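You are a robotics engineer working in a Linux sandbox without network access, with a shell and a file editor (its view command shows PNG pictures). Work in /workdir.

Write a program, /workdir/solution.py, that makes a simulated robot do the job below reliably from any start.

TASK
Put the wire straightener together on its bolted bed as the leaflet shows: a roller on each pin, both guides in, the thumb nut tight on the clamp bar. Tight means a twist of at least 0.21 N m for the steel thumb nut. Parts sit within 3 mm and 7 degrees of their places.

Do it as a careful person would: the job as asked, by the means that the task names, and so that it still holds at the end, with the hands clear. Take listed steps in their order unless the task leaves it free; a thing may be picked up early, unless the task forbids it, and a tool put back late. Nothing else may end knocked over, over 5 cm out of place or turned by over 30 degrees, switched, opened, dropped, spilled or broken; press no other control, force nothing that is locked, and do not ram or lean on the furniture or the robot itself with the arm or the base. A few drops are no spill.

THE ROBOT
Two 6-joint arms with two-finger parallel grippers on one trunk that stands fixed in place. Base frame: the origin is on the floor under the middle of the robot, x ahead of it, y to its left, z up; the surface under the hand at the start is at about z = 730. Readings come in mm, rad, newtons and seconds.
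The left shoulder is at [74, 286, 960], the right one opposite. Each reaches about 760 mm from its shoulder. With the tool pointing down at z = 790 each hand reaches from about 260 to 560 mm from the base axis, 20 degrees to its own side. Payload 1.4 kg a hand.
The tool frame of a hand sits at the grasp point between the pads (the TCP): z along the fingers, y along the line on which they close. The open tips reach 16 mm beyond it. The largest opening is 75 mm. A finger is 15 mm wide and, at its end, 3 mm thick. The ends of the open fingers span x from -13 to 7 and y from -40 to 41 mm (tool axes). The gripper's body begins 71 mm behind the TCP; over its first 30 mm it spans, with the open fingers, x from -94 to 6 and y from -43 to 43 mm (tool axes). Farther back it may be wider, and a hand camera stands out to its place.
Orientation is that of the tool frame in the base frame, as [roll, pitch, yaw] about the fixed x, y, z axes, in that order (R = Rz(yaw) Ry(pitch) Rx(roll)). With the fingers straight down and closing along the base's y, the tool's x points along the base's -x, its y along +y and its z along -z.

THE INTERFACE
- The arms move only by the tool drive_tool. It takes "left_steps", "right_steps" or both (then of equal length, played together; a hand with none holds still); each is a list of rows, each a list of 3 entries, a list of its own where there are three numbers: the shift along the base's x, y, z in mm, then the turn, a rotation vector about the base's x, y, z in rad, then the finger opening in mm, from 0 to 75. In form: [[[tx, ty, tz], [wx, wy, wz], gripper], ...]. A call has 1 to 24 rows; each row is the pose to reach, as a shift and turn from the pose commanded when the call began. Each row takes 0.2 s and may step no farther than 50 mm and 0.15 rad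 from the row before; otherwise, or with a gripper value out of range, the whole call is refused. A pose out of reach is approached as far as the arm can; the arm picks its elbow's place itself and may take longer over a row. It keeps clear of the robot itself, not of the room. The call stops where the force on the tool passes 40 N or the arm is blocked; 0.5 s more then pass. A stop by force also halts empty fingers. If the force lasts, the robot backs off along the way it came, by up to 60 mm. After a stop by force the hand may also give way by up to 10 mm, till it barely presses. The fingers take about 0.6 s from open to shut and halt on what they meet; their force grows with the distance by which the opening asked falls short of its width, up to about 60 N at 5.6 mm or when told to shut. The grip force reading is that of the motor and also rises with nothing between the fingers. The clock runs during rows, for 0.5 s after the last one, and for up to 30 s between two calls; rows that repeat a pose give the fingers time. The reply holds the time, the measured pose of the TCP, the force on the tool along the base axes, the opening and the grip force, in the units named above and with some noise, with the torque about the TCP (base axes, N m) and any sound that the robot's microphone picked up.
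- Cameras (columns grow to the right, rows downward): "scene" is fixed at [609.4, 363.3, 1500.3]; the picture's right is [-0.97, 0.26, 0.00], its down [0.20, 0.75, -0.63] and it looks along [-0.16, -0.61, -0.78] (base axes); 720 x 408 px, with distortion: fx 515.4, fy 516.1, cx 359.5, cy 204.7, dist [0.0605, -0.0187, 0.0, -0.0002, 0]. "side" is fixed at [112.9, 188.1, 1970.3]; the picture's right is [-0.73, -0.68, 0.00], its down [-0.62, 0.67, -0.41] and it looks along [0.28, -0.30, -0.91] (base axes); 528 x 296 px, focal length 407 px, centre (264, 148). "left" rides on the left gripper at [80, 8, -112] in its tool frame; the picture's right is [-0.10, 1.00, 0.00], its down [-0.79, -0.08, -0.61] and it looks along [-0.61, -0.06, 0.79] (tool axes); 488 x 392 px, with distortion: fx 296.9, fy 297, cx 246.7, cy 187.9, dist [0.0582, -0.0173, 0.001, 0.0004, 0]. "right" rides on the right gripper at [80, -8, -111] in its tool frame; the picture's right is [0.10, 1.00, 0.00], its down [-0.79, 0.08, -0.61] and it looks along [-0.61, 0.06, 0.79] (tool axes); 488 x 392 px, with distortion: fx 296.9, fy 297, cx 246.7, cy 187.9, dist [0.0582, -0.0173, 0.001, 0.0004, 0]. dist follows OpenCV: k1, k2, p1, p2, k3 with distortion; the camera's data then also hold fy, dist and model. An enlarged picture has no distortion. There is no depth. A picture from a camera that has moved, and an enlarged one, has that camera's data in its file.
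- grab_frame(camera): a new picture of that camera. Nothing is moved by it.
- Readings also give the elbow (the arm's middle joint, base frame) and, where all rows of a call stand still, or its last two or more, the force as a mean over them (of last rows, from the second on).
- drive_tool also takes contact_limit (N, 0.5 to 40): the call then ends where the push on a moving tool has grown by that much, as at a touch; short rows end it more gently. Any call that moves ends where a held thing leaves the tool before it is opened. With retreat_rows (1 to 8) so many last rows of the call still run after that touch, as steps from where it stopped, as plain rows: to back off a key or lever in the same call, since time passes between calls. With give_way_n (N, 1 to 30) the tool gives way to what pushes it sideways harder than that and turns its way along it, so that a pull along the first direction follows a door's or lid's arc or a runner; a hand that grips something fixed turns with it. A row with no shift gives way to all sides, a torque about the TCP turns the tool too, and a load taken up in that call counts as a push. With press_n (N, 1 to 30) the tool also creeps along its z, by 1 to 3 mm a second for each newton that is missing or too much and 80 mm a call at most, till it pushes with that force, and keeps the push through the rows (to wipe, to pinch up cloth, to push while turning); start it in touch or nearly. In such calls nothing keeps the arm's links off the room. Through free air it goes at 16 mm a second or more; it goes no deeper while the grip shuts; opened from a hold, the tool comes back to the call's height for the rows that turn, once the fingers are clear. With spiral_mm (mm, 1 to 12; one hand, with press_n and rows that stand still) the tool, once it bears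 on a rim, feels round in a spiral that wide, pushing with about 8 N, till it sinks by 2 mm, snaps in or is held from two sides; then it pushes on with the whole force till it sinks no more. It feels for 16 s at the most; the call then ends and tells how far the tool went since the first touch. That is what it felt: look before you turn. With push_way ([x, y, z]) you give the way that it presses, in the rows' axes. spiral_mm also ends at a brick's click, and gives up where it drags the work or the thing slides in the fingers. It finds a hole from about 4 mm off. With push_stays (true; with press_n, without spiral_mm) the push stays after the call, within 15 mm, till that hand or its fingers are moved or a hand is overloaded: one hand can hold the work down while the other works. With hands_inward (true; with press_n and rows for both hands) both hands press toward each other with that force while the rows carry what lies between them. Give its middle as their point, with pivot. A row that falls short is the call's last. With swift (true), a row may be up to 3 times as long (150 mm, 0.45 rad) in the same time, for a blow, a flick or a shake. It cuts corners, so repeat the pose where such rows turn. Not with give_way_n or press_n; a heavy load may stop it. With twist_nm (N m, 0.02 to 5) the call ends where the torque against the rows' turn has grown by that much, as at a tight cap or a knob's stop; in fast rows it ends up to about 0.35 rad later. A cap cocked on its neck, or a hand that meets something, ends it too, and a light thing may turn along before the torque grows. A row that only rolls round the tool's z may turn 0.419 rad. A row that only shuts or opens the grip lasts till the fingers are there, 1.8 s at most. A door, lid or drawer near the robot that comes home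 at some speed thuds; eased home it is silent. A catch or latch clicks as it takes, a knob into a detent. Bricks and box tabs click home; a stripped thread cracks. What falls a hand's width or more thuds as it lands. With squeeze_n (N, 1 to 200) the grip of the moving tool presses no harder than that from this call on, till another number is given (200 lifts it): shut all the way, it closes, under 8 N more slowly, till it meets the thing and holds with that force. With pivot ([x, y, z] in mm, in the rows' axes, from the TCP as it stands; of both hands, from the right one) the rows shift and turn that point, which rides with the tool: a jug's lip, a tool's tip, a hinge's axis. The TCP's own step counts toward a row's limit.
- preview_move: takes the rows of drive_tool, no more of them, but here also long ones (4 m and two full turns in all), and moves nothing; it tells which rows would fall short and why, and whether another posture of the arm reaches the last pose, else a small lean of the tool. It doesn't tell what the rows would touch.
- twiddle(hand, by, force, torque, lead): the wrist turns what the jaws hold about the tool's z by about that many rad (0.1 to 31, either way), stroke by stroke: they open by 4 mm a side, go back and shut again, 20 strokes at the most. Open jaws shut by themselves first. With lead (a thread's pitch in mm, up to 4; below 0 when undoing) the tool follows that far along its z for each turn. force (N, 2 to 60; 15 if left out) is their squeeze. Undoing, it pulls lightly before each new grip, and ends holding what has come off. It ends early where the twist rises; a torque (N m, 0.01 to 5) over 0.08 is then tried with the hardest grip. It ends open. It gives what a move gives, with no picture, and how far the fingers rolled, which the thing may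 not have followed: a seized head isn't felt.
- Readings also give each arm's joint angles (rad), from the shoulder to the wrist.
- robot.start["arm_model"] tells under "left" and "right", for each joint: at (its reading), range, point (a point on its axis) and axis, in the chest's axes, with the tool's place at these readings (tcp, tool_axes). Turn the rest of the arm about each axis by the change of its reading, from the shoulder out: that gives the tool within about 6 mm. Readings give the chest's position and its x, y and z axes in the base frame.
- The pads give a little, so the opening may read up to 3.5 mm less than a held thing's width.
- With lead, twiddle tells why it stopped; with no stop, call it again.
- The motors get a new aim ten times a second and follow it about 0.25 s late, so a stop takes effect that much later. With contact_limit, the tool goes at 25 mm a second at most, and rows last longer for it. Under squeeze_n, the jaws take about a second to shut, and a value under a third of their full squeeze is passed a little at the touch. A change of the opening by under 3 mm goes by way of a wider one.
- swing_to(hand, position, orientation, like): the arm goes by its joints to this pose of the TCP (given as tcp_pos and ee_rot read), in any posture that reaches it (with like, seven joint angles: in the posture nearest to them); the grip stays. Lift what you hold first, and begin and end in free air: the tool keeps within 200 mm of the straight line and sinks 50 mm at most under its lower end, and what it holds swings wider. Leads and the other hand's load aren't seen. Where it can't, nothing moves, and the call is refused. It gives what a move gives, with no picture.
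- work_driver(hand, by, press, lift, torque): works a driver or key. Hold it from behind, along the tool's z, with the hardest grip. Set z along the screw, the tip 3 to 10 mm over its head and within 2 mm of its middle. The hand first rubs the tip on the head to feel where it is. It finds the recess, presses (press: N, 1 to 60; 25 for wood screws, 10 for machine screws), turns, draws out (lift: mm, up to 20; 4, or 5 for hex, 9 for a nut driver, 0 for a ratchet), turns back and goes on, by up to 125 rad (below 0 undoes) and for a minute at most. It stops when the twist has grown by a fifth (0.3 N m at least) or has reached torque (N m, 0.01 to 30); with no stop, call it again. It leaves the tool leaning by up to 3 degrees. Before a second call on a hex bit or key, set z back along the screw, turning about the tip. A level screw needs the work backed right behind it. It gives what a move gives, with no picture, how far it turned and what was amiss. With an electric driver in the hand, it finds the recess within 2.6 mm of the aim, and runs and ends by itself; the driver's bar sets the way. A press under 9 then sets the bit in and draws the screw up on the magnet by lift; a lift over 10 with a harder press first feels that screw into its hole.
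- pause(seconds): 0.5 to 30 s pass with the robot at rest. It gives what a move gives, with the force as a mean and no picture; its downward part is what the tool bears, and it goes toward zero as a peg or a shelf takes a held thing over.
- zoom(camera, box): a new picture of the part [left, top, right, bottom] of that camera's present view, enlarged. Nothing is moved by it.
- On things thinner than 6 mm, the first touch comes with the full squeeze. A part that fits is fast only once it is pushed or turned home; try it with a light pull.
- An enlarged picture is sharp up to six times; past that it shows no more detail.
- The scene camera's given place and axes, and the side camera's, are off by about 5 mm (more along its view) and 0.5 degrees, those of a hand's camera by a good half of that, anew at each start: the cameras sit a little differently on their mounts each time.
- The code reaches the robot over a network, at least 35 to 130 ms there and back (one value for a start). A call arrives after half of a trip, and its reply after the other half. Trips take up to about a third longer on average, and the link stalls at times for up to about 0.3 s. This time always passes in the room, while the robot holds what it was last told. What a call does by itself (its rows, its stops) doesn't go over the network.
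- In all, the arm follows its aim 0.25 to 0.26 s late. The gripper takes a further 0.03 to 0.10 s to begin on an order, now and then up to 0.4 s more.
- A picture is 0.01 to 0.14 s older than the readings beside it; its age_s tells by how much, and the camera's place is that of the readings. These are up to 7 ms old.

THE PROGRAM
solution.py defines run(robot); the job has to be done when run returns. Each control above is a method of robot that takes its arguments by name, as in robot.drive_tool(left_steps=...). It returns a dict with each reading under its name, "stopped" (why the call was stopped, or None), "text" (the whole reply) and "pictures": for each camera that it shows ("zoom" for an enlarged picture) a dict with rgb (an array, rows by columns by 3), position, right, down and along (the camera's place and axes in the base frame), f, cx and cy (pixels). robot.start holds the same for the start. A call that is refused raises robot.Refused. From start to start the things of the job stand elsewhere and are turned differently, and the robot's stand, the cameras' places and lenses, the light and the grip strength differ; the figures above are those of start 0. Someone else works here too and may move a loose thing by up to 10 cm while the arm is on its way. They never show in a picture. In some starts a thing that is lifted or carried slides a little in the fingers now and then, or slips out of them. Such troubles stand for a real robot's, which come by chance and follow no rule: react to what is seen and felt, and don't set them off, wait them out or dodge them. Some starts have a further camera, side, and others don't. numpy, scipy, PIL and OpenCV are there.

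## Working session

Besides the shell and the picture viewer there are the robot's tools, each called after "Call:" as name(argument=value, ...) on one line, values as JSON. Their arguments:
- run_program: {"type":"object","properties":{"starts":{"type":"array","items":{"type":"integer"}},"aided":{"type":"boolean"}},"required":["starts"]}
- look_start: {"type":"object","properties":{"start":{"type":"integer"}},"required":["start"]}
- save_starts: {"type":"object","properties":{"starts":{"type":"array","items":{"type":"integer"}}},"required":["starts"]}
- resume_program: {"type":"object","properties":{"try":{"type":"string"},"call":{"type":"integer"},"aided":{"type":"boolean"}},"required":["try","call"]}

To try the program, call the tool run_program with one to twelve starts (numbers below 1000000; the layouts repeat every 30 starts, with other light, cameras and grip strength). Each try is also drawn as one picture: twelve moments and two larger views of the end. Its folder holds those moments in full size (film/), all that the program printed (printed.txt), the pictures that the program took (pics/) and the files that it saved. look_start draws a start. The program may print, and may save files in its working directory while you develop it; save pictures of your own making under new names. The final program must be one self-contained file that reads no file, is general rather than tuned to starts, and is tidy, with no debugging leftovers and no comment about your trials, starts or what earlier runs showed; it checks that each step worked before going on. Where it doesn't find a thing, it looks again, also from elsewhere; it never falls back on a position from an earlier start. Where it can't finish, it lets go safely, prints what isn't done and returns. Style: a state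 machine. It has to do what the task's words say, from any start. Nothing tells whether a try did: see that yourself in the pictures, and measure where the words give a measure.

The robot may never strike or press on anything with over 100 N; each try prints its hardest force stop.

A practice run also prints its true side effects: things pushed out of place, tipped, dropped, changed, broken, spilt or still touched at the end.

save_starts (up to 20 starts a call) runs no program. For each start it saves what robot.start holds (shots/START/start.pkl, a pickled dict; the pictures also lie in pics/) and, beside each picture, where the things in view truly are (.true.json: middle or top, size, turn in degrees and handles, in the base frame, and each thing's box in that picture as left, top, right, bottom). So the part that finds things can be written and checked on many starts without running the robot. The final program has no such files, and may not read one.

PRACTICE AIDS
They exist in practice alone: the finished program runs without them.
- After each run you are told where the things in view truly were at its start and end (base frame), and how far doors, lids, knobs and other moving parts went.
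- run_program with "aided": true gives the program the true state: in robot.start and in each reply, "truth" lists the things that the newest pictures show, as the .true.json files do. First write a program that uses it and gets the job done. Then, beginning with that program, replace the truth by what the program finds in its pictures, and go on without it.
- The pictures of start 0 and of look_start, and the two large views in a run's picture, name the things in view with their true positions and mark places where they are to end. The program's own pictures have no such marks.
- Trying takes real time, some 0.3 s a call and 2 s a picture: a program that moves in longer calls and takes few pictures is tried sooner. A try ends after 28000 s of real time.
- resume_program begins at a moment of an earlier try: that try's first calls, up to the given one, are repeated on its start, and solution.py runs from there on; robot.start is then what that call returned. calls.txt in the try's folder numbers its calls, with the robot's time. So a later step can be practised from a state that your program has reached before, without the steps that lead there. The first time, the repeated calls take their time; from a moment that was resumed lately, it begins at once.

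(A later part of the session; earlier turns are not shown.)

View /tmp/a.png

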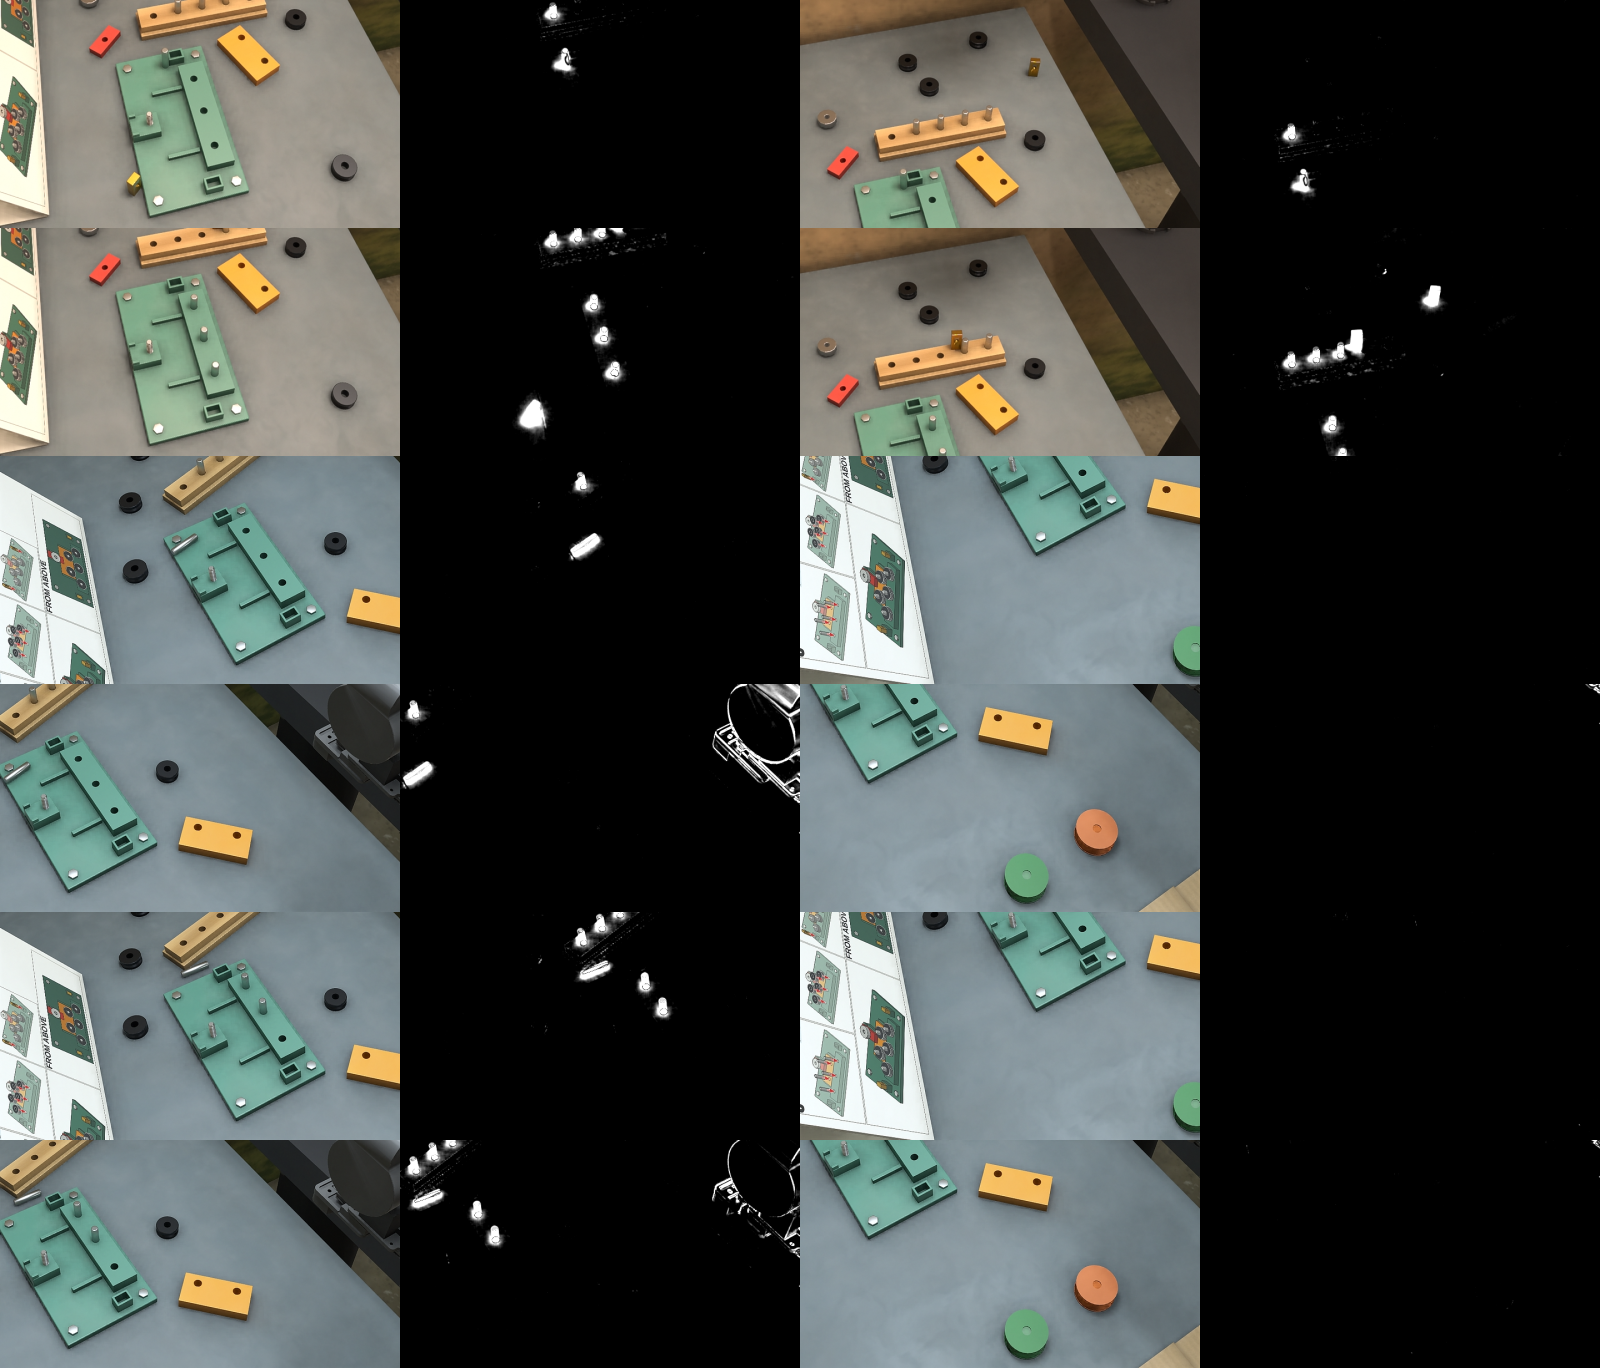

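```bash
cd /workdir && wc -l src/*.py && cat build.sh && cat src/p1_*.py src/p2_*.py
```

```text
   126 src/debug.py
     4 src/ed.py
    31 src/lib.py
   198 src/p1_geometry.py
   175 src/p2_things.py
   218 src/p3_vision.py
   249 src/p4_finding.py
   279 src/p5_arm.py
   293 src/p6_planning.py
   736 src/p7_job.py
    26 src/rec.py
    13 src/x_block.py
    28 src/x_drop.py
    20 src/x_drop1.py
    37 src/x_roller.py
  2433 total
#!/bin/bash
cd /workdir/src; cat p[0-9]*.py "$@" > ../solution.py; cd /tmp; python3 -c "
import runpy; g=runpy.run_path('/workdir/solution.py'); 'log' in g and g['log']('ok')"; wc -l /workdir/solution.py
"""Puts the wire straightener together on its bolted bed.

All places are kept in the bed's frame: origin under the middle of the plate, x toward the
stud, y to the left, z up from the table; lengths are in mm and angles in rad. The scene camera
finds the bed and the parts. Each arm is calibrated against the bed with its own camera, which
then guides every grasp and every fit. A state machine works through the leaflet's steps.
"""
import collections
import copy
import enum
import itertools
from dataclasses import dataclass, field

import cv2
import numpy as np
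from scipy.ndimage import maximum_filter
from scipy.optimize import least_squares
from scipy.spatial import ConvexHull
from scipy.spatial.transform import Rotation

DEG = np.pi / 180
X, Y, Z = np.eye(3)
inv, norm = np.linalg.inv, np.linalg.norm


# ---------------------------------------------------------------------------- rigid motions

def pose_of(rotation=None, position=(0, 0, 0)):
    pose = np.eye(4)
    if rotation is not None:
        pose[:3, :3] = rotation
    pose[:3, 3] = position
    return pose


def shift(*position):
    return pose_of(None, np.hstack(position))


def about(axis, angles):
    """Turns about a unit axis through the origin, one 4 x 4 matrix for each angle."""
    angles = np.asarray(angles, float)[..., None, None]
    cross = np.zeros((4, 4))
    cross[:3, :3] = np.cross(np.eye(3), axis)
    return np.eye(4) + np.sin(angles) * cross + (1 - np.cos(angles)) * (cross @ cross)


def apply(pose, points):
    return np.asarray(points, float) @ pose[:3, :3].T + pose[:3, 3]


def motion(twist, pivot=(0, 0, 0)):
    """The motion that shifts the pivot by twist[:3] and turns about it by twist[3:]."""
    rotation = Rotation.from_rotvec(twist[3:]).as_matrix()
    return pose_of(rotation, pivot - rotation @ pivot + twist[:3])


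def twist_of(move, pivot=(0, 0, 0)):
    return np.r_[apply(move, pivot) - pivot, Rotation.from_matrix(move[:3, :3]).as_rotvec()]


def between(start, end):
    """Shift and rotation vector that take one pose to another."""
    return twist_of(end @ inv(start), start[:3, 3])


def yaw_of(pose):
    return np.arctan2(pose[1, 0], pose[0, 0])


def wrap(angle, period=2 * np.pi):
    return (angle + period / 2) % period - period / 2


def spread(xy, z, tilt, yaw):
    """How far a pose may be off, as six standard deviations (angles given in degrees)."""
    return np.array([xy, xy, z, tilt * DEG, tilt * DEG, yaw * DEG])


# ---------------------------------------------------------------------------- shapes

class Solid:
    """A convex body, by its corners and its face planes."""

    def __init__(self, corners, planes=None):
        self.corners = np.asarray(corners, float)
        if planes is None:
            planes = np.unique(ConvexHull(self.corners).equations.round(5), axis=0)
        self.planes = planes

    def moved(self, pose):
        return Solid(apply(pose, self.corners), self.planes @ inv(pose))

    def distance(self, points):
        return (points @ self.planes[:, :3].T + self.planes[:, 3]).max(-1)

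    def skin(self, step):
        """Points about one step apart all over the surface."""
        found = []
        for triangle in self.corners[ConvexHull(self.corners).simplices]:
            n = int(np.ceil(norm(triangle - triangle[[1, 2, 0]], axis=1).max() / step * 2))
            shares = [(i, j, n - i - j) for i in range(n + 1) for j in range(n + 1 - i)]
            found.append(np.array(shares) / n @ triangle)
        kept = list(self.corners)
        for point in np.vstack(found):
            if norm(np.array(kept) - point, axis=1).min() > step * 0.85:
                kept.append(point)
        return np.array(kept)


def cuboid(xs, ys, zs):
    return Solid(list(itertools.product(xs, ys, zs)))


def polygon(radius, sides, x=0, y=0):
    angles = (np.arange(sides) + 0.5) * 2 * np.pi / sides
    return np.c_[x + radius * np.cos(angles), y + radius * np.sin(angles)]


def prism(outline, zs):
    return Solid([(x, y, z) for x, y in outline for z in zs])


def hidden(eye, points, solids, slack=0.12):
    """Which of the points lie behind or inside one of the solids, seen from the eye."""
    if not solids or not len(points):
        return np.zeros(len(points), bool)
    planes = np.vstack([solid.planes for solid in solids])
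    starts = np.cumsum([0] + [len(solid.planes) for solid in solids[:-1]])
    here = points @ planes[:, :3].T + planes[:, 3] + slack
    change = planes[:, :3] @ eye + planes[:, 3] + slack - here
    crossing = -here / np.where(abs(change) < 1e-9, 1e-9, change)
    enter = np.maximum.reduceat(np.where(change <= -1e-9, crossing, 0), starts, axis=1)
    leave = np.minimum.reduceat(np.where(change > -1e-9, crossing, 1), starts, axis=1)
    return (leave > np.maximum(enter, 0)).any(1)


class Shape:
    """The edges and the solids of a rigid thing, in its own frame."""

    def __init__(self, step):
        self.step = step
        self.samples = np.empty((0, 6))     # point and tangent
        self.rounds = []                    # cylinders, whose outline depends on the eye
        self.solids = []

    def sampled(self, start, end):
        start, way = np.array(start, float), np.subtract(end, start)
        n = max(2, round(norm(way) / self.step))
        shares = (np.arange(n)[:, None] + 0.5) / n
        return np.c_[start + shares * way, np.tile(way / norm(way), (n, 1))]

    def line(self, *corners):
        for start, end in zip(corners, corners[1:]):
            self.samples = np.vstack([self.samples, self.sampled(start, end)])

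    def loop(self, outline, z):
        self.line(*[(x, y, z) for x, y in [*outline, outline[0]]])

    def ring(self, x, y, z, radius, pose=np.eye(4), density=1.5):
        ways = polygon(1, round(density * 2 * np.pi * radius / self.step))
        points = np.c_[(x, y) + radius * ways, np.full(len(ways), z)]
        tangents = np.c_[-ways[:, 1], ways[:, 0], np.zeros(len(ways))]
        rows = np.c_[apply(pose, points), tangents @ pose[:3, :3].T]
        self.samples = np.vstack([self.samples, rows])

    def prism(self, outline, low, high):
        self.loop(outline, low)
        self.loop(outline, high)
        for x, y in outline:
            self.line((x, y, low), (x, y, high))
        self.solids.append(prism(outline, (low, high)))

    def box(self, xs, ys, zs):
        self.prism([(xs[0], ys[0]), (xs[1], ys[0]), (xs[1], ys[1]), (xs[0], ys[1])], *zs)

    def cylinder(self, x, y, low, high, radius, chamfer=0.0):
        self.rounds.append((x, y, low + chamfer, high - chamfer, radius))
        levels = [(low, radius - chamfer), (low + chamfer, radius),
                  (high - chamfer, radius), (high, radius - chamfer)]
        for z, r in sorted(set(levels)):
            self.ring(x, y, z, r, density=1)
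        self.solids.append(Solid([(*p, z) for z, r in levels for p in polygon(r, 24, x, y)]))

    def edges(self, eye):
        """The edge samples that the thing itself does not hide from the eye."""
        rows = [self.samples]
        for x, y, low, high, radius in self.rounds:
            toward = np.arctan2(eye[1] - y, eye[0] - x)
            half = np.arccos(radius / max(radius, np.hypot(eye[0] - x, eye[1] - y)))
            for angle in (toward - half, toward + half):
                foot = (x + radius * np.cos(angle), y + radius * np.sin(angle))
                rows.append(self.sampled((*foot, low), (*foot, high)))
        rows = np.vstack(rows)
        return rows[~hidden(eye, rows[:, :3], self.solids)]

    def placed(self, pose):
        return [solid.moved(pose) for solid in self.solids]


# ---------------------------------------------------------------------------- the things

TABLE_HEIGHT = 730
PLATE_TOP, END_GUIDE_TOP, RAIL_TOP, STUD_TOP, PIN_TOP = 10, 17.55, 26, 52, 52
RAIL_HOLES = [(-36.5, y) for y in (0, -52, 52)]
BLOCK_HOLES = [(x, -10) for x in (-26, 26)]
SOCKETS = [(-21.5, y) for y in (-99, 99)]
STUD = (38, 0)
GUIDE_HOLE = 5                          # how far above its middle the wire passes through a guide
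RACK_HOLES = [(0, y) for y in (-76, -38, 0, 38, 76)]


def bed_shape():
    bed, foot = Shape(2), PLATE_TOP + 0.2
    corners = np.array([(-1, -1), (1, -1), (1, 1), (-1, 1)])
    bed.loop(corners * (64.5, 114.6), 9.45)
    bed.loop(corners * (64.9, 114.8), 0.9)
    bed.solids.append(prism(corners * (64.5, 114.6), (0.9, 9.45)))
    bed.box((-56, -20), (-78, 78), (foot, RAIL_TOP))
    bed.box((25.7, 63.7), (-15.2, 15.2), (foot, 25.4))
    for x, y in RAIL_HOLES:
        bed.ring(x, y, RAIL_TOP, 5.1, density=2)
    for side in (-1, 1):
        bed.box((55.2, 63.7), (11.7 * side, 15.3 * side), (25.4, 32.6))
        bed.box((-17.8, 24.7), (45.75 * side, 51.2 * side), (foot, END_GUIDE_TOP))
        for x in (-52, 49.9):
            bed.prism(polygon(7, 6)[:, ::-1] + (x, 100 * side), foot, 13.6)
    for x, y in SOCKETS:
        bed.prism((x, y) + corners * (11.1, 8.1), foot, 25.7)
        bed.loop((x, y) + corners * (8.33, 5.32), 25.7)
    bed.cylinder(*STUD, 22, STUD_TOP, 3.82, 0.8)
    return bed


def slab_shape(size, holes, radius, step):
    slab = Shape(step)
    half = np.array(size) / 2
    slab.box(*np.c_[-half, half])
    for (x, y), z in itertools.product(holes, (-half[2], half[2])):
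        slab.ring(x, y, z, radius, density=2)
    return slab


def guide_shape():
    guide = slab_shape((9.7, 15.7, 35.7), [], 0, 0.8)
    for x in (-4.85, 4.85):
        guide.ring(0, 0, 0, 2.2, shift(x, 0, GUIDE_HOLE) @ about(Y, np.pi / 2))
    return guide


def nut_shape():
    nut = Shape(1)
    nut.cylinder(0, 0, -2.5, 7.5, 14.65)
    nut.cylinder(0, 0, -7.5, -2.5, 7.7)
    for z in (-7.5, 7.5):
        nut.ring(0, 0, z, 4.25)
    return nut


def roller_shape():
    roller = Shape(1)
    roller.cylinder(0, 0, -7, 7, 16, 0.85)
    roller.rounds = [(0, 0, -6.15, -2.15, 16), (0, 0, 2.15, 6.15, 16)]      # parted by the groove
    for side in (-1, 1):
        roller.ring(0, 0, 2.15 * side, 16, density=1)
        roller.ring(0, 0, 7 * side, 5.25)
    return roller


def pin_shape():
    pin = Shape(0.7)
    pin.cylinder(0, 0, -21, 21, 5, 1.2)
    return pin


def rack_shape():
    rack = Shape(3)
    rack.box((-24, 24), (-100, 100), (-13, -1))
    rack.box((-18, 18), (-98, 98), (-1, 13))
    return rack


def reel_shape():
    reel = Shape(2)
    reel.cylinder(0, 0, -10, 10, 25)
    return reel


@dataclass(eq=False)
class Kind:
    """A kind of thing. Its frame lies in its middle, with z up when it stands."""
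    name: str
    count: int
    shape: Shape
    size: tuple
    colour: str
    turns: int = 1              # how many turns about z leave it the same; 0 for a round thing
    bite: float = 0             # how far below its top the fingertips grip it
    falls: tuple = ()           # the turns that take it from standing to its other ways to rest

    @property
    def rests(self):
        """The poses in which it can rest on the table at the origin, the standing one first."""
        return [shift(0, 0, abs(turn[2, :3]) @ self.size / 2) @ turn for turn in (np.eye(4), *self.falls)]

    @property
    def corners(self):
        return np.vstack([solid.corners for solid in self.shape.solids])


ON_SIDE, ON_FACE, ON_HEAD = about(X, 90 * DEG), about(Y, 90 * DEG), about(X, 180 * DEG)
BED = bed_shape()
BLOCK = Kind("slide block", 1, slab_shape((90, 44, 16), BLOCK_HOLES, 5.3, 1.5),
             (90, 44, 16), "yellow", 1, 5.5)
BAR = Kind("clamp bar", 1, slab_shape((21.7, 49.7, 11.7), [(0, 0)], 4.6, 1),
           (22, 50, 12), "red", 2, 8.5, (ON_FACE,))
NUT = Kind("thumb nut", 1, nut_shape(), (30, 30, 15), "grey", 0, 10, (ON_SIDE, ON_HEAD))
PIN = Kind("pin", 5, pin_shape(), (10, 10, 42), "grey", 0, 14, (ON_SIDE,))
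ROLLER = Kind("roller", 5, roller_shape(), (32, 32, 14), "black", 0, 10.5, (ON_SIDE,))
GUIDE = Kind("guide", 2, guide_shape(), (10, 16, 36), "yellow", 2, 14, (ON_SIDE, ON_FACE))
RACK = Kind("pin rack", 1, rack_shape(), (48, 200, 26), "yellow", 2)
REEL = Kind("reel", 2, reel_shape(), (50, 50, 20), "bright", 0)


@dataclass(eq=False)
class Thing:
    kind: Kind
    pose: np.ndarray
    score: float = 1.0
    top_unknown: bool = False   # a fallen guide's ends look alike from afar

    @property
    def at(self):
        return self.pose[:3, 3]

    @property
    def corners(self):
        return apply(self.pose, self.kind.corners)

    def solids(self):
        return self.kind.shape.placed(self.pose)


# The hand, in its tool frame. A finger is given by levels along z: its back edge (x), and how
# far its inner and its outer face lie from the plane in which the two fingers meet.
FINGER_FRONT = 6.9
FINGER_LEVELS = [(17.2, -4.4, 0, 1.63), (-12.45, -27.6, 0.24, 7.1), (-30, -44.8, 1.85, 14.4),
                 (-52, -68, 3, 24.5), (-71, -92, 3, 24.5)]
FINGER = [Solid([(x, y, z) for z, back, *ys in pair for x in (FINGER_FRONT, back) for y in ys])
          for pair in zip(FINGER_LEVELS, FINGER_LEVELS[1:])]
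HAND_BODY = [cuboid((-94, 12), (-50, 50), (-90, -68)),
             prism(polygon(32, 8, -44, 0), (-200, -90))]
CAMERA_BODY = [cuboid((-14, 86), (-13, 13), (-128, -114)),
               cuboid((-12, 12), (-20, 20), (-22, 2)).moved(shift(80, 0, -112) @ about(Y, -0.66))]


def hand_solids(opening):
    fingers = [Solid(solid.corners * (1, side, 1) + (0, side * opening / 2, 0))
               for solid in FINGER for side in (-1, 1)]
    return fingers + HAND_BODY


def finger_outline(opening):
    """The edges of the fingers that stand out against what lies beyond them."""
    outline = Shape(1)
    for side in (-1, 1):
        half = side * opening / 2
        front = [(FINGER_FRONT, half + side * outer, z) for z, _, _, outer in FINGER_LEVELS[:3]]
        back = [(x, half + side * inner, z) for z, x, inner, _ in FINGER_LEVELS[:3]]
        outline.line(*front)
        outline.line(*back)
        outline.line(front[0], back[0])
    return outline
```

```bash
cd /workdir && cat src/p3_*.py src/p4_*.py
```

```text
# ---------------------------------------------------------------------------- pictures

class View:
    """A picture with its camera's pose, and the solids that may stand in its way."""

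    def __init__(self, picture):
        self.rgb = picture["rgb"]
        self.size = np.array(self.rgb.shape[1::-1])
        self.focal = np.array([picture["f"], picture.get("fy", picture["f"])])
        self.centre = np.array([picture["cx"], picture["cy"]])
        self.lens = picture.get("dist", (0, 0))[:2]
        axes = np.transpose([picture[name] for name in ("right", "down", "along")])
        self.read_pose = pose_of(Rotation.from_matrix(axes).as_matrix(), picture["position"])
        self.pose = self.read_pose
        self.screens = []
        self.table = np.ones(3)
        self.soft = softened(self.rgb)

    def excerpt(self, point, radius, scale):
        """The part of the picture round a point, at no more than so many pixels to the mm."""
        part = copy.copy(self)
        factor = min(1, scale / self.scale(point))
        half = int(radius * self.scale(point) * factor) + 4
        corner = self.project(point) * factor - half
        smooth = cv2.GaussianBlur(self.rgb, (0, 0), max(0.1, 0.45 / factor - 0.3))
        part.rgb = cv2.warpAffine(smooth, np.c_[np.eye(2) * factor, -corner], (2 * half, 2 * half),
                                  borderMode=cv2.BORDER_REPLICATE)
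        part.size, part.soft = np.array([2 * half, 2 * half]), softened(part.rgb)
        part.focal, part.centre = self.focal * factor, self.centre * factor - corner
        return part

    def seen_from(self, frame):
        """The same view, with its places given in another frame."""
        other = copy.copy(self)
        other.pose = inv(frame) @ self.pose
        other.screens = [solid.moved(inv(frame)) for solid in self.screens]
        return other

    def behind(self, solids):
        """The same view, with more solids standing in its way."""
        other = copy.copy(self)
        other.screens = self.screens + solids
        return other

    @property
    def eye(self):
        return self.pose[:3, 3]

    def bulge(self, flat):
        square = np.minimum((flat ** 2).sum(-1, keepdims=True), 2)
        return 1 + square * (self.lens[0] + square * self.lens[1])

    def project(self, points):
        local = apply(inv(self.pose), points)
        flat = local[..., :2] / np.maximum(local[..., 2:], 1)
        return self.centre + self.focal * flat * self.bulge(flat)

    def ground(self, pixels, height=0):
        """Where the rays of these pixels come down to a height."""
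        bent = (np.asarray(pixels) - self.centre) / self.focal
        flat = bent / self.bulge(bent / self.bulge(bent))
        rays = flat @ self.pose[:3, :2].T + self.pose[:3, 2]
        return self.eye + rays * (height - self.eye[2]) / np.minimum(rays[..., 2:], -1e-3)

    def inside(self, pixels, rim=3):
        return ((pixels > rim) & (pixels < self.size - 1 - rim)).all(-1)

    def scale(self, point):
        """Pixels to the millimetre at a point."""
        return self.focal[0] / max(10, (point - self.eye) @ self.pose[:3, 2])

    def box_round(self, points, most=6):
        """The box for an enlarged picture that shows all of these points."""
        pixels = self.project(points)
        low, high = pixels.min(0), pixels.max(0)
        half = self.size / 2 * np.clip(((high - low) / self.size).max(), 1 / most, 1)
        middle = np.clip((low + high) / 2, half, self.size - half)
        return [int(round(value)) for value in (*(middle - half), *(middle + half))]

    def outline(self, shape, pose, most=500):
        """A shape's visible edge points, their pixels and normals, and the share that shows."""
        rows = shape.edges(apply(inv(pose), self.eye))
        rows = rows[::max(1, len(rows) // most)]
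        points = apply(pose, rows[:, :3])
        pixels = self.project(points)
        ways = self.project(points + 0.1 * rows[:, 3:] @ pose[:3, :3].T) - pixels
        normals = np.c_[-ways[:, 1], ways[:, 0]] / (norm(ways, axis=1, keepdims=True) + 1e-9)
        seen = self.inside(pixels)
        seen[seen] = ~hidden(self.eye, points[seen], self.screens)
        return points[seen], pixels[seen], normals[seen], seen.mean()

    def edges_near(self, pixels, normals, reach):
        """Offsets along each normal at which the picture changes most, and how clearly."""
        offsets = np.arange(-reach - 1, reach + 1.01, 0.5)
        across = pixels[:, None] + offsets[:, None] * normals[:, None]
        along = np.c_[-normals[:, 1], normals[:, 0]][:, None]
        lines = [sample(self.soft, across + step * along, cv2.INTER_CUBIC) for step in (-1.5, 0, 1.5)]
        profile = sum(lines) / 3
        change = norm(profile[:, 2:] - profile[:, :-2], axis=2) / np.sqrt(3)
        askew = norm(lines[2] - lines[0], axis=2)[:, 2:-2] / np.sqrt(3) / 3
        before, here, after = change[:, :-2], change[:, 1:-1], change[:, 2:]
        fine = np.clip((before - after) / np.minimum(before - 2 * here + after, -1e-9), -1, 1)
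        peak = np.where((here >= before) & (here > after), here, 0) ** 2
        clarity = peak / (peak + 0.012 ** 2) / (1 + (askew / (0.35 * here + 1e-6)) ** 4)
        return offsets[2:-2] + fine / 4, clarity

    def edge_maps(self, blur):
        """For eight directions, how much more the picture changes that way than the others."""
        dx, dy = (cv2.Sobel(self.soft, -1, *order) for order in ((1, 0), (0, 1)))
        maps = np.array([np.minimum(norm(dx * np.cos(a) + dy * np.sin(a), axis=2), 0.35)
                         for a in np.arange(8) * np.pi / 8], "f4")
        return np.array([cv2.GaussianBlur(m, (0, 0), blur) for m in maps - maps.mean(0)])


def softened(rgb):
    return cv2.GaussianBlur(np.sqrt(rgb.astype("f4") / 255), (0, 0), 0.8)


def sample(image, pixels, how=cv2.INTER_LINEAR):
    pixels = np.asarray(pixels, "f4")
    return cv2.remap(image, pixels[..., 0], pixels[..., 1], how, borderMode=cv2.BORDER_REPLICATE)


@dataclass
class Fit:
    pose: np.ndarray
    support: float = 0.0        # the share of the visible edges that the picture bears out
    shown: float = 0.0          # the share of the edges that are in sight
    doubt: np.ndarray = field(default_factory=lambda: np.full(6, np.inf))
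    evidence: float = 0.0       # how much distinct outline is borne out, less what is not


def fit(view, shape, guess, doubt, widths=(3, 2, 1.4, 1, 0.7), start=None, pivot=None):
    """Draws a shape's edges onto those of the picture. The pose is held to the guess as firmly
    as the doubt (about the pivot) asks, and the search narrows through the widths (pixels)."""
    pose = guess if start is None else start
    anchor = guess[:3, 3] if pivot is None else pivot
    result = Fit(pose)
    for width in widths:
        points, pixels, normals, shown = view.outline(shape, pose)
        if len(points) < 12:
            return Fit(pose)
        offsets, clarity = view.edges_near(pixels, normals, np.ceil(3 * width))
        pivot = apply(pose @ inv(guess), anchor)
        local = apply(inv(view.pose), points)
        pull = np.c_[normals, -(normals * local[:, :2]).sum(1) / local[:, 2]]
        pull = (pull * view.focal[0] / local[:, 2:]) @ view.pose[:3, :3].T
        slopes = np.c_[pull, np.cross(points - pivot, pull)]
        strayed, step = twist_of(pose @ inv(guess), anchor), np.zeros(6)
        for _ in range(4):
            misses = (slopes @ step)[:, None] - offsets
            shares = clarity * np.exp(-0.5 * (misses / width) ** 2)
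            total = shares.sum(1)
            trust = total / (total + 0.15)
            weights = trust * min(1, 80 / len(points)) / max(0.7, width / 2) ** 2
            miss = (shares * misses).sum(1) / (total + 1e-9)
            stiffness = slopes.T @ (slopes * weights[:, None]) + np.diag(doubt ** -2.0)
            step -= np.linalg.solve(stiffness,
                                    slopes.T @ (weights * miss) + (strayed + step) / doubt ** 2)
        pose = motion(step, pivot) @ pose
        cells = np.unique(pixels // (2.5 * view.scale(pivot)) @ (1, 1e4), return_inverse=True)[1]
        evidence = ((trust - 0.35) / np.bincount(cells)[cells]).sum()
        result = Fit(pose, trust.mean(), shown, np.sqrt(np.diag(inv(stiffness))), evidence)
    return result


def likeliest(fits):
    """The first fit, which is the expected one, unless another explains clearly more."""
    best = max(fits, key=lambda found: found.evidence)
    return best if best.evidence > 1.25 * fits[0].evidence + 1 else fits[0]


def slide_scores(view, maps, shape, pose, reach):
    """How well a shape's edges match when the picture of it slides by up to reach pixels."""
    _, pixels, normals, _ = view.outline(shape, pose, 200)
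    sectors = np.round(np.arctan2(normals[:, 1], normals[:, 0]) / np.pi * 8).astype(int) % 8
    scores = np.zeros((2 * reach + 1, 2 * reach + 1), "f4")
    for (u, v), sector in zip(pixels.round().astype(int), sectors):
        scores += maps[sector, v:v + 2 * reach + 1, u:u + 2 * reach + 1]
    return scores / max(20, len(pixels))


def best_slides(view, maps, shape, poses, reach, count):
    """The best few distinct matches, as (score, pose, slide in pixels), among sliding poses."""
    maps = np.pad(maps, ((0, 0), (reach, reach), (reach, reach)))
    found = []
    for pose in poses:
        scores = slide_scores(view, maps, shape, pose, reach)
        rows, columns = np.nonzero(scores == maximum_filter(scores, 9))
        for i in np.argsort(-scores[rows, columns])[:count]:
            found.append((scores[rows[i], columns[i]], pose, np.array([columns[i], rows[i]]) - reach))
    kept = []
    for score, pose, slide in sorted(found, key=lambda match: -match[0]):
        if len(kept) < count and not any(
                norm(slide - near) < 4 and norm(between(pose, like)[3:]) < 14 * DEG
                for _, like, near in kept):
            kept.append((score, pose, slide))
    return kept


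def find_camera(view, doubt, wide=False):
    """Corrects the view's pose by the edges of the bed, if they bear it out; gives the fit."""
    starts = [np.eye(4)]
    if wide:
        sight = -view.eye
        poses = [motion(np.r_[sight * farther, sight / norm(sight) * roll * DEG])
                 for roll in range(-6, 7, 2) for farther in (-0.04, 0, 0.04)]
        for _, pose, slide in best_slides(view, view.edge_maps(2), BED, poses, 55, 2):
            starts.append(shift(view.pose[:3, :2] @ slide / view.scale(np.zeros(3))) @ pose)
    blur = max(3.0, view.scale(np.zeros(3)) * min(doubt[0], 1.2))
    widths = [*np.geomspace(blur, 2, 3), 1.4, 1, 0.7]
    best = max((fit(view, BED, np.eye(4), doubt, widths, start, view.eye) for start in starts),
               key=lambda found: found.support)
    if best.support > 0.5:
        view.pose = inv(best.pose) @ view.pose
    return best


# ---------------------------------------------------------------------------- finding things

WORK_AREA = ((-330, 250), (-470, 400))


def grid(xs, ys, step, height=0):
    """Points of a level grid, with x along the first index."""
    x, y = np.meshgrid(np.arange(*xs, step), np.arange(*ys, step), indexing="ij")
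    return np.stack([x, y, np.full(x.shape, height)], -1).astype(float)


def ramp(values, low, high):
    return np.clip((values - low) / (high - low), 0, 1)


def likeness(colour, rgb, table):
    """How much, from 0 to 1, pixels look like a colour, taking the table for a middle grey."""
    red, green, blue = np.moveaxis(np.log((rgb + 6.0) / (table + 6.0)), -1, 0)
    light, warmth = (red + green + blue) / 3, red - blue
    tint = np.hypot(red - green, green - blue)
    if colour == "table":
        return ramp(tint, 0.16, 0.08) * ramp(light, -0.85, -0.65)
    if colour == "green":
        return ramp(green - (red + blue) / 2, 0.08, 0.16) * ramp(green - red, 0.05, 0.15)
    if colour == "black":
        return ramp(light, -0.2, -0.7) * ramp(tint, 0.5, 0.3)
    if colour == "grey":
        return ramp(tint, 0.45, 0.25) * ramp(light, -1.1, -0.7)
    if colour == "red":
        return ramp(red - green, 0.25, 0.45) * ramp(red - 2 * green + blue, 0.05, 0.3)
    if colour == "yellow":
        glare = 1 + ramp(rgb[..., 0], 240, 255)
        return ramp(warmth * glare, 0.12, 0.3) * ramp((green - blue) * glare, 0.08, 0.2)
    return ramp(tint, 0.12, 0.25)


def find_bed(view):
    """The bed's pose in the frame that the view's pose is given in, by its colour and edges."""
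    step = 4
    points = grid((100, 900), (-600, 600), step, TABLE_HEIGHT + 14)
    pixels = view.project(points)
    colours, seen = sample(view.rgb, pixels), view.inside(pixels)
    near = seen & (norm(points[..., :2] - (450, 0), axis=-1) < 300)
    green = (likeness("green", colours, np.median(colours[near], 0)) * seen).astype("f4")
    cells, best = grid((-160, 161), (-160, 161), step), (-np.inf,)
    for yaw in np.arange(0, 180, 4) * DEG:
        beyond = (abs(apply(about(Z, -yaw), cells)[..., :2]) - (65, 115)).max(-1)
        match = cv2.filter2D(green, -1, (beyond < 0) - 1.5 * ((beyond > 8) & (beyond < 22)))
        if match.max() > best[0]:
            best = match.max(), points[np.unravel_index(match.argmax(), match.shape)], yaw
    _, centre, yaw = best
    poses = [shift(centre[:2], TABLE_HEIGHT) @ about(Z, yaw + (half + nudge) * DEG)
             for half in (0, 180) for nudge in (-4, -2, 0, 2, 4)]
    fits = [fit(view, BED, slid(view, pose, slide), spread(10, 6, 0.5, 3), (2, 1.4, 1, 0.7))
            for _, pose, slide in best_slides(view, view.edge_maps(1), BED, poses, 12, 4)]
    return max(fits, key=lambda found: found.support)


def slid(view, pose, slide):
    """The pose, moved over the table so that its picture slides by so many pixels."""
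    centre = pose[:3, 3]
    return shift(view.ground(view.project(centre) + slide, centre[2]) - centre) @ pose


def tile_boxes(view, points):
    """Overlapping boxes for enlarged pictures that together show these points in detail."""
    pixels = view.project(points)
    pixels = pixels[view.inside(pixels)]
    size = view.size / np.clip(1.3 / view.scale(np.zeros(3)), 2, 4)
    low, high = pixels.min(0), np.maximum(pixels.max(0) - size, pixels.min(0))
    overlap = 60 * view.scale(np.zeros(3))
    counts = np.ceil((high - low) / (size - overlap)).astype(int) + 1
    corners = itertools.product(*[np.linspace(*ends) for ends in zip(low, high, counts)])
    corners = [np.minimum(corner, view.size - size) for corner in corners]
    return [[int(value) for value in (*corner, *(corner + size))] for corner in corners
            if (abs(pixels - corner - size / 2) < size / 2 - overlap / 3).all(1).any()]


def table_colour(view, things=()):
    """The colour of the bare table in a picture."""
    pixels = grid((4, view.size[0] - 4), (4, view.size[1] - 4), 12)[..., :2].reshape(-1, 2)
    points = view.ground(pixels)
    bare = (abs(points[:, :2] - (-70, -40)) < (235, 350)).all(1)
    solids = [BED.solids[0], *view.screens, *[s for thing in things for s in thing.solids()]]
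    bare[bare] = ~hidden(view.eye, points[bare] + 0.5 * Z, solids)
    colours = sample(cv2.blur(view.rgb, (3, 3)), pixels[None, bare | (bare.sum() < 20)])[0]
    colours = colours.astype(float)
    hues = np.log(colours[:, [0, 2]] + 6) - np.log(colours[:, 1:2] + 6)
    plain = norm(hues, axis=1) < 0.35
    common = np.median(hues[plain | ~plain.any()], 0)
    apart = norm(hues - common, axis=1)
    return np.median(colours[apart <= np.quantile(apart, 0.4)], 0)


def colours_of(view, kind, pose):
    """Colours that a picture has inside a thing's outline, and just outside it."""
    corners = view.project(apply(pose, kind.corners))
    hull = cv2.convexHull(corners.astype("f4"))[:, 0]
    rim = np.vstack([hull + share * (np.roll(hull, 1, 0) - hull) for share in (0, 0.33, 0.67)])
    middle = view.project(pose[:3, 3])
    outward = (rim - middle) / norm(rim - middle, axis=1, keepdims=True)
    for pixels in (np.vstack([middle + part * (rim - middle) for part in (0.4, 0.6, 0.8)]),
                   rim + outward * (2 + 4 * view.scale(pose[:3, 3]))):
        seen = view.inside(pixels) & ~hidden(view.eye, view.ground(pixels, pose[2, 3]), view.screens)
        yield sample(view.rgb, pixels[None])[0, seen] if seen.any() else view.table[None]


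def colour_match(view, kind, pose):
    """How well a thing's colour fills its outline, less how much it spills beyond it."""
    inside, outside = colours_of(view, kind, pose)
    glare = 0.7 * ramp(inside.min(1), 235, 250)
    within = np.maximum(likeness(kind.colour, inside, view.table), glare).mean()
    beyond = likeness(kind.colour, outside, view.table).mean()
    if kind.colour == "grey":
        return within
    return min(1, within * (2 if kind.colour == "black" else 1)) - 0.6 * beyond


def rated(view, kind, found):
    """A fit as a thing, scored by its edges and its colour."""
    score = found.support * ramp(colour_match(view, kind, found.pose), -0.2, 0.7)
    return Thing(kind, found.pose, score * ramp(found.shown, 0.2, 0.7))


def locate(view, kind, poses, radius, doubt, tries=4):
    """The best match for a thing within a radius of any of these poses, which share a place."""
    centre, extent = poses[0][:3, 3], norm(kind.size) / 2
    coarse = view.excerpt(centre, extent + radius, min(1.5, 32 / extent))
    reach = int(radius * coarse.scale(centre)) + 2
    blur = max(2, 1.5 * view.scale(centre) / coarse.scale(centre))
    widths = (*np.geomspace(blur, 1.4, 3), 1, 0.7)
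    matches = best_slides(coarse, coarse.edge_maps(1.2), kind.shape, poses, reach, tries)
    found = [rated(view, kind, fit(view, kind.shape, slid(coarse, pose, slide), doubt, widths))
             for _, pose, slide in matches]
    return max(found, key=lambda thing: thing.score)


def roller_or_nut(view, thing):
    """Tells the two discs apart, by their bores and by how dark their sides are."""
    roller, nut = (fit(view, kind.shape, thing.pose, spread(5, 1, 0.2, 5)) for kind in (ROLLER, NUT))
    within, _ = colours_of(view, ROLLER, roller.pose)
    light = np.quantile(np.log((within + 6.0) / (view.table + 6.0)).mean(1), 0.15)
    if (roller.support - nut.support + 0.06) / 0.04 - (light + 1.05) / 0.3 > 0:
        return rated(view, ROLLER, roller)
    return rated(view, NUT, nut)


def any_yaw(kind, rest, place):
    """The poses of a thing that rests on a place in one way, however it is turned there."""
    turns = kind.turns if upright(rest) else 1
    return shift(place) @ about(Z, np.arange(0, 360 / turns, 6) * DEG if turns else [0]) @ rest


def upright(pose):
    return pose[2, 2] > 0.9


def on_bed(points):
    return (abs(points[..., :2]) < (62, 112)).all(-1)


def hole_lead(view, pose):
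    """How much more a guide's near face shows its hole at this pose than end for end."""
    face = np.sign(apply(inv(pose), view.eye)[0]) * GUIDE.size[0] / 2

    def colour(z):
        spots = np.c_[np.full(8, face), polygon(1, 8, 0, z)]
        return sample(view.soft, view.project(apply(pose, spots))[None])[0].mean(0)

    plain = np.median([colour(z) for z in (-12, 0, 12)], 0)
    return norm(colour(GUIDE_HOLE) - plain) - norm(colour(-GUIDE_HOLE) - plain)


def likely_places(view, kind, known):
    """Places, best first, where a picture has an unknown patch of this kind's size and colour."""
    step = 2
    points = grid(*WORK_AREA, step, kind.size[2] / 2)
    pixels = view.project(points)
    seen = view.inside(pixels)
    image = likeness(kind.colour, view.rgb, view.table).astype("f4")
    if kind.colour == "grey":
        slope = np.hypot(*[cv2.Sobel(view.soft.mean(2), -1, *way) for way in ((1, 0), (0, 1))])
        image *= ramp(slope, 0.04, 0.2)
    for thing in known:
        if thing.kind.colour == kind.colour:
            cv2.fillConvexPoly(image, cv2.convexHull(view.project(thing.corners).astype("i4")), 0)
    patch = sample(image, pixels) * seen
    width = np.sqrt(kind.size[0] * kind.size[1]) / 2.5 / step
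    patch = cv2.GaussianBlur(patch, (0, 0), width) - cv2.GaussianBlur(patch, (0, 0), 2.2 * width)
    peaks = (patch == maximum_filter(patch, int(3 * width))) & (patch > 0.04) & seen
    return points[peaks][np.argsort(-patch[peaks])]


def floor_behind(view, kind, place, solids):
    """The spot of the table or of the solids that a thing seen toward a place would rest on."""
    half = min(kind.size) / 2
    ray = np.array([view.ground(view.project(place), z + half) for z in range(40, -1, -2)])
    under = np.min([solid.distance(ray - (half + 0.6) * Z) for solid in solids], 0) < 0
    return ray[under.argmax()] - half * Z if under.any() else place * (1, 1, 0)


def detect(view, kind, known, room, fallen):
    """What seems to be of this kind in a picture, besides the known things. A kind that may
    have fallen is looked for in every way to rest, and on the bed too."""
    solids = BED.solids + [solid for thing in known for solid in thing.solids()]
    view = view.behind(solids)
    places = likely_places(view, kind, known)
    places = places[room.on_table(places)]
    if fallen:
        places = [floor_behind(view, kind, place, solids) for place in places[:kind.count + 9]]
    else:
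        places = places[~on_bed(places)][:kind.count + 3] * (1, 1, 0)
    found = []
    for place, rest in itertools.product(places, kind.rests if fallen else kind.rests[:1]):
        doubt = spread(5, 3, 8, 15) if place[2] > 1 else spread(5, 0.7, 0.2, 15)
        thing = locate(view, kind, any_yaw(kind, rest, place), 8 + max(kind.size) / 4, doubt)
        thing.top_unknown = kind is GUIDE and not upright(thing.pose)
        found.append(roller_or_nut(view, thing) if kind in (ROLLER, NUT) else thing)
    return [thing for thing in found if room.on_table(thing.at)]


def overlap(one, other):
    """Whether two things would take up the same space."""
    return any((solid.distance(np.vstack([b.at, 0.3 * b.at + 0.7 * b.corners])) < 0).any()
               for a, b in ((one, other), (other, one)) for solid in a.solids())


def sift(found, known):
    """The best of the finds, as many as are missing of each kind and none within another."""
    kept = list(known)
    for thing in sorted(found, key=lambda thing: -thing.score):
        enough = sum(other.kind is thing.kind for other in kept) >= thing.kind.count
        if thing.score > 0.45 and not enough and not any(overlap(thing, other) for other in kept):
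            kept.append(thing)
    return kept[len(known):]


def table_edges(view):
    """The x of the table's near edge and the y of its right edge, where the wall stands."""
    step = 3
    points = grid((-450, 120), (-600, 200), step)
    pixels = view.project(points)
    bare = (likeness("table", sample(view.rgb, pixels), view.table) - 0.45) * view.inside(pixels)
    xs, ys = points[:, 0, 0], points[0, :, 1]
    near = xs[np.cumsum(bare[::-1, ys > -330].mean(1))[::-1].argmax()]
    right = ys[np.cumsum(bare[xs > -230, ::-1].mean(0))[::-1].argmax()]
    return min(near, -150), min(right, -250)
```

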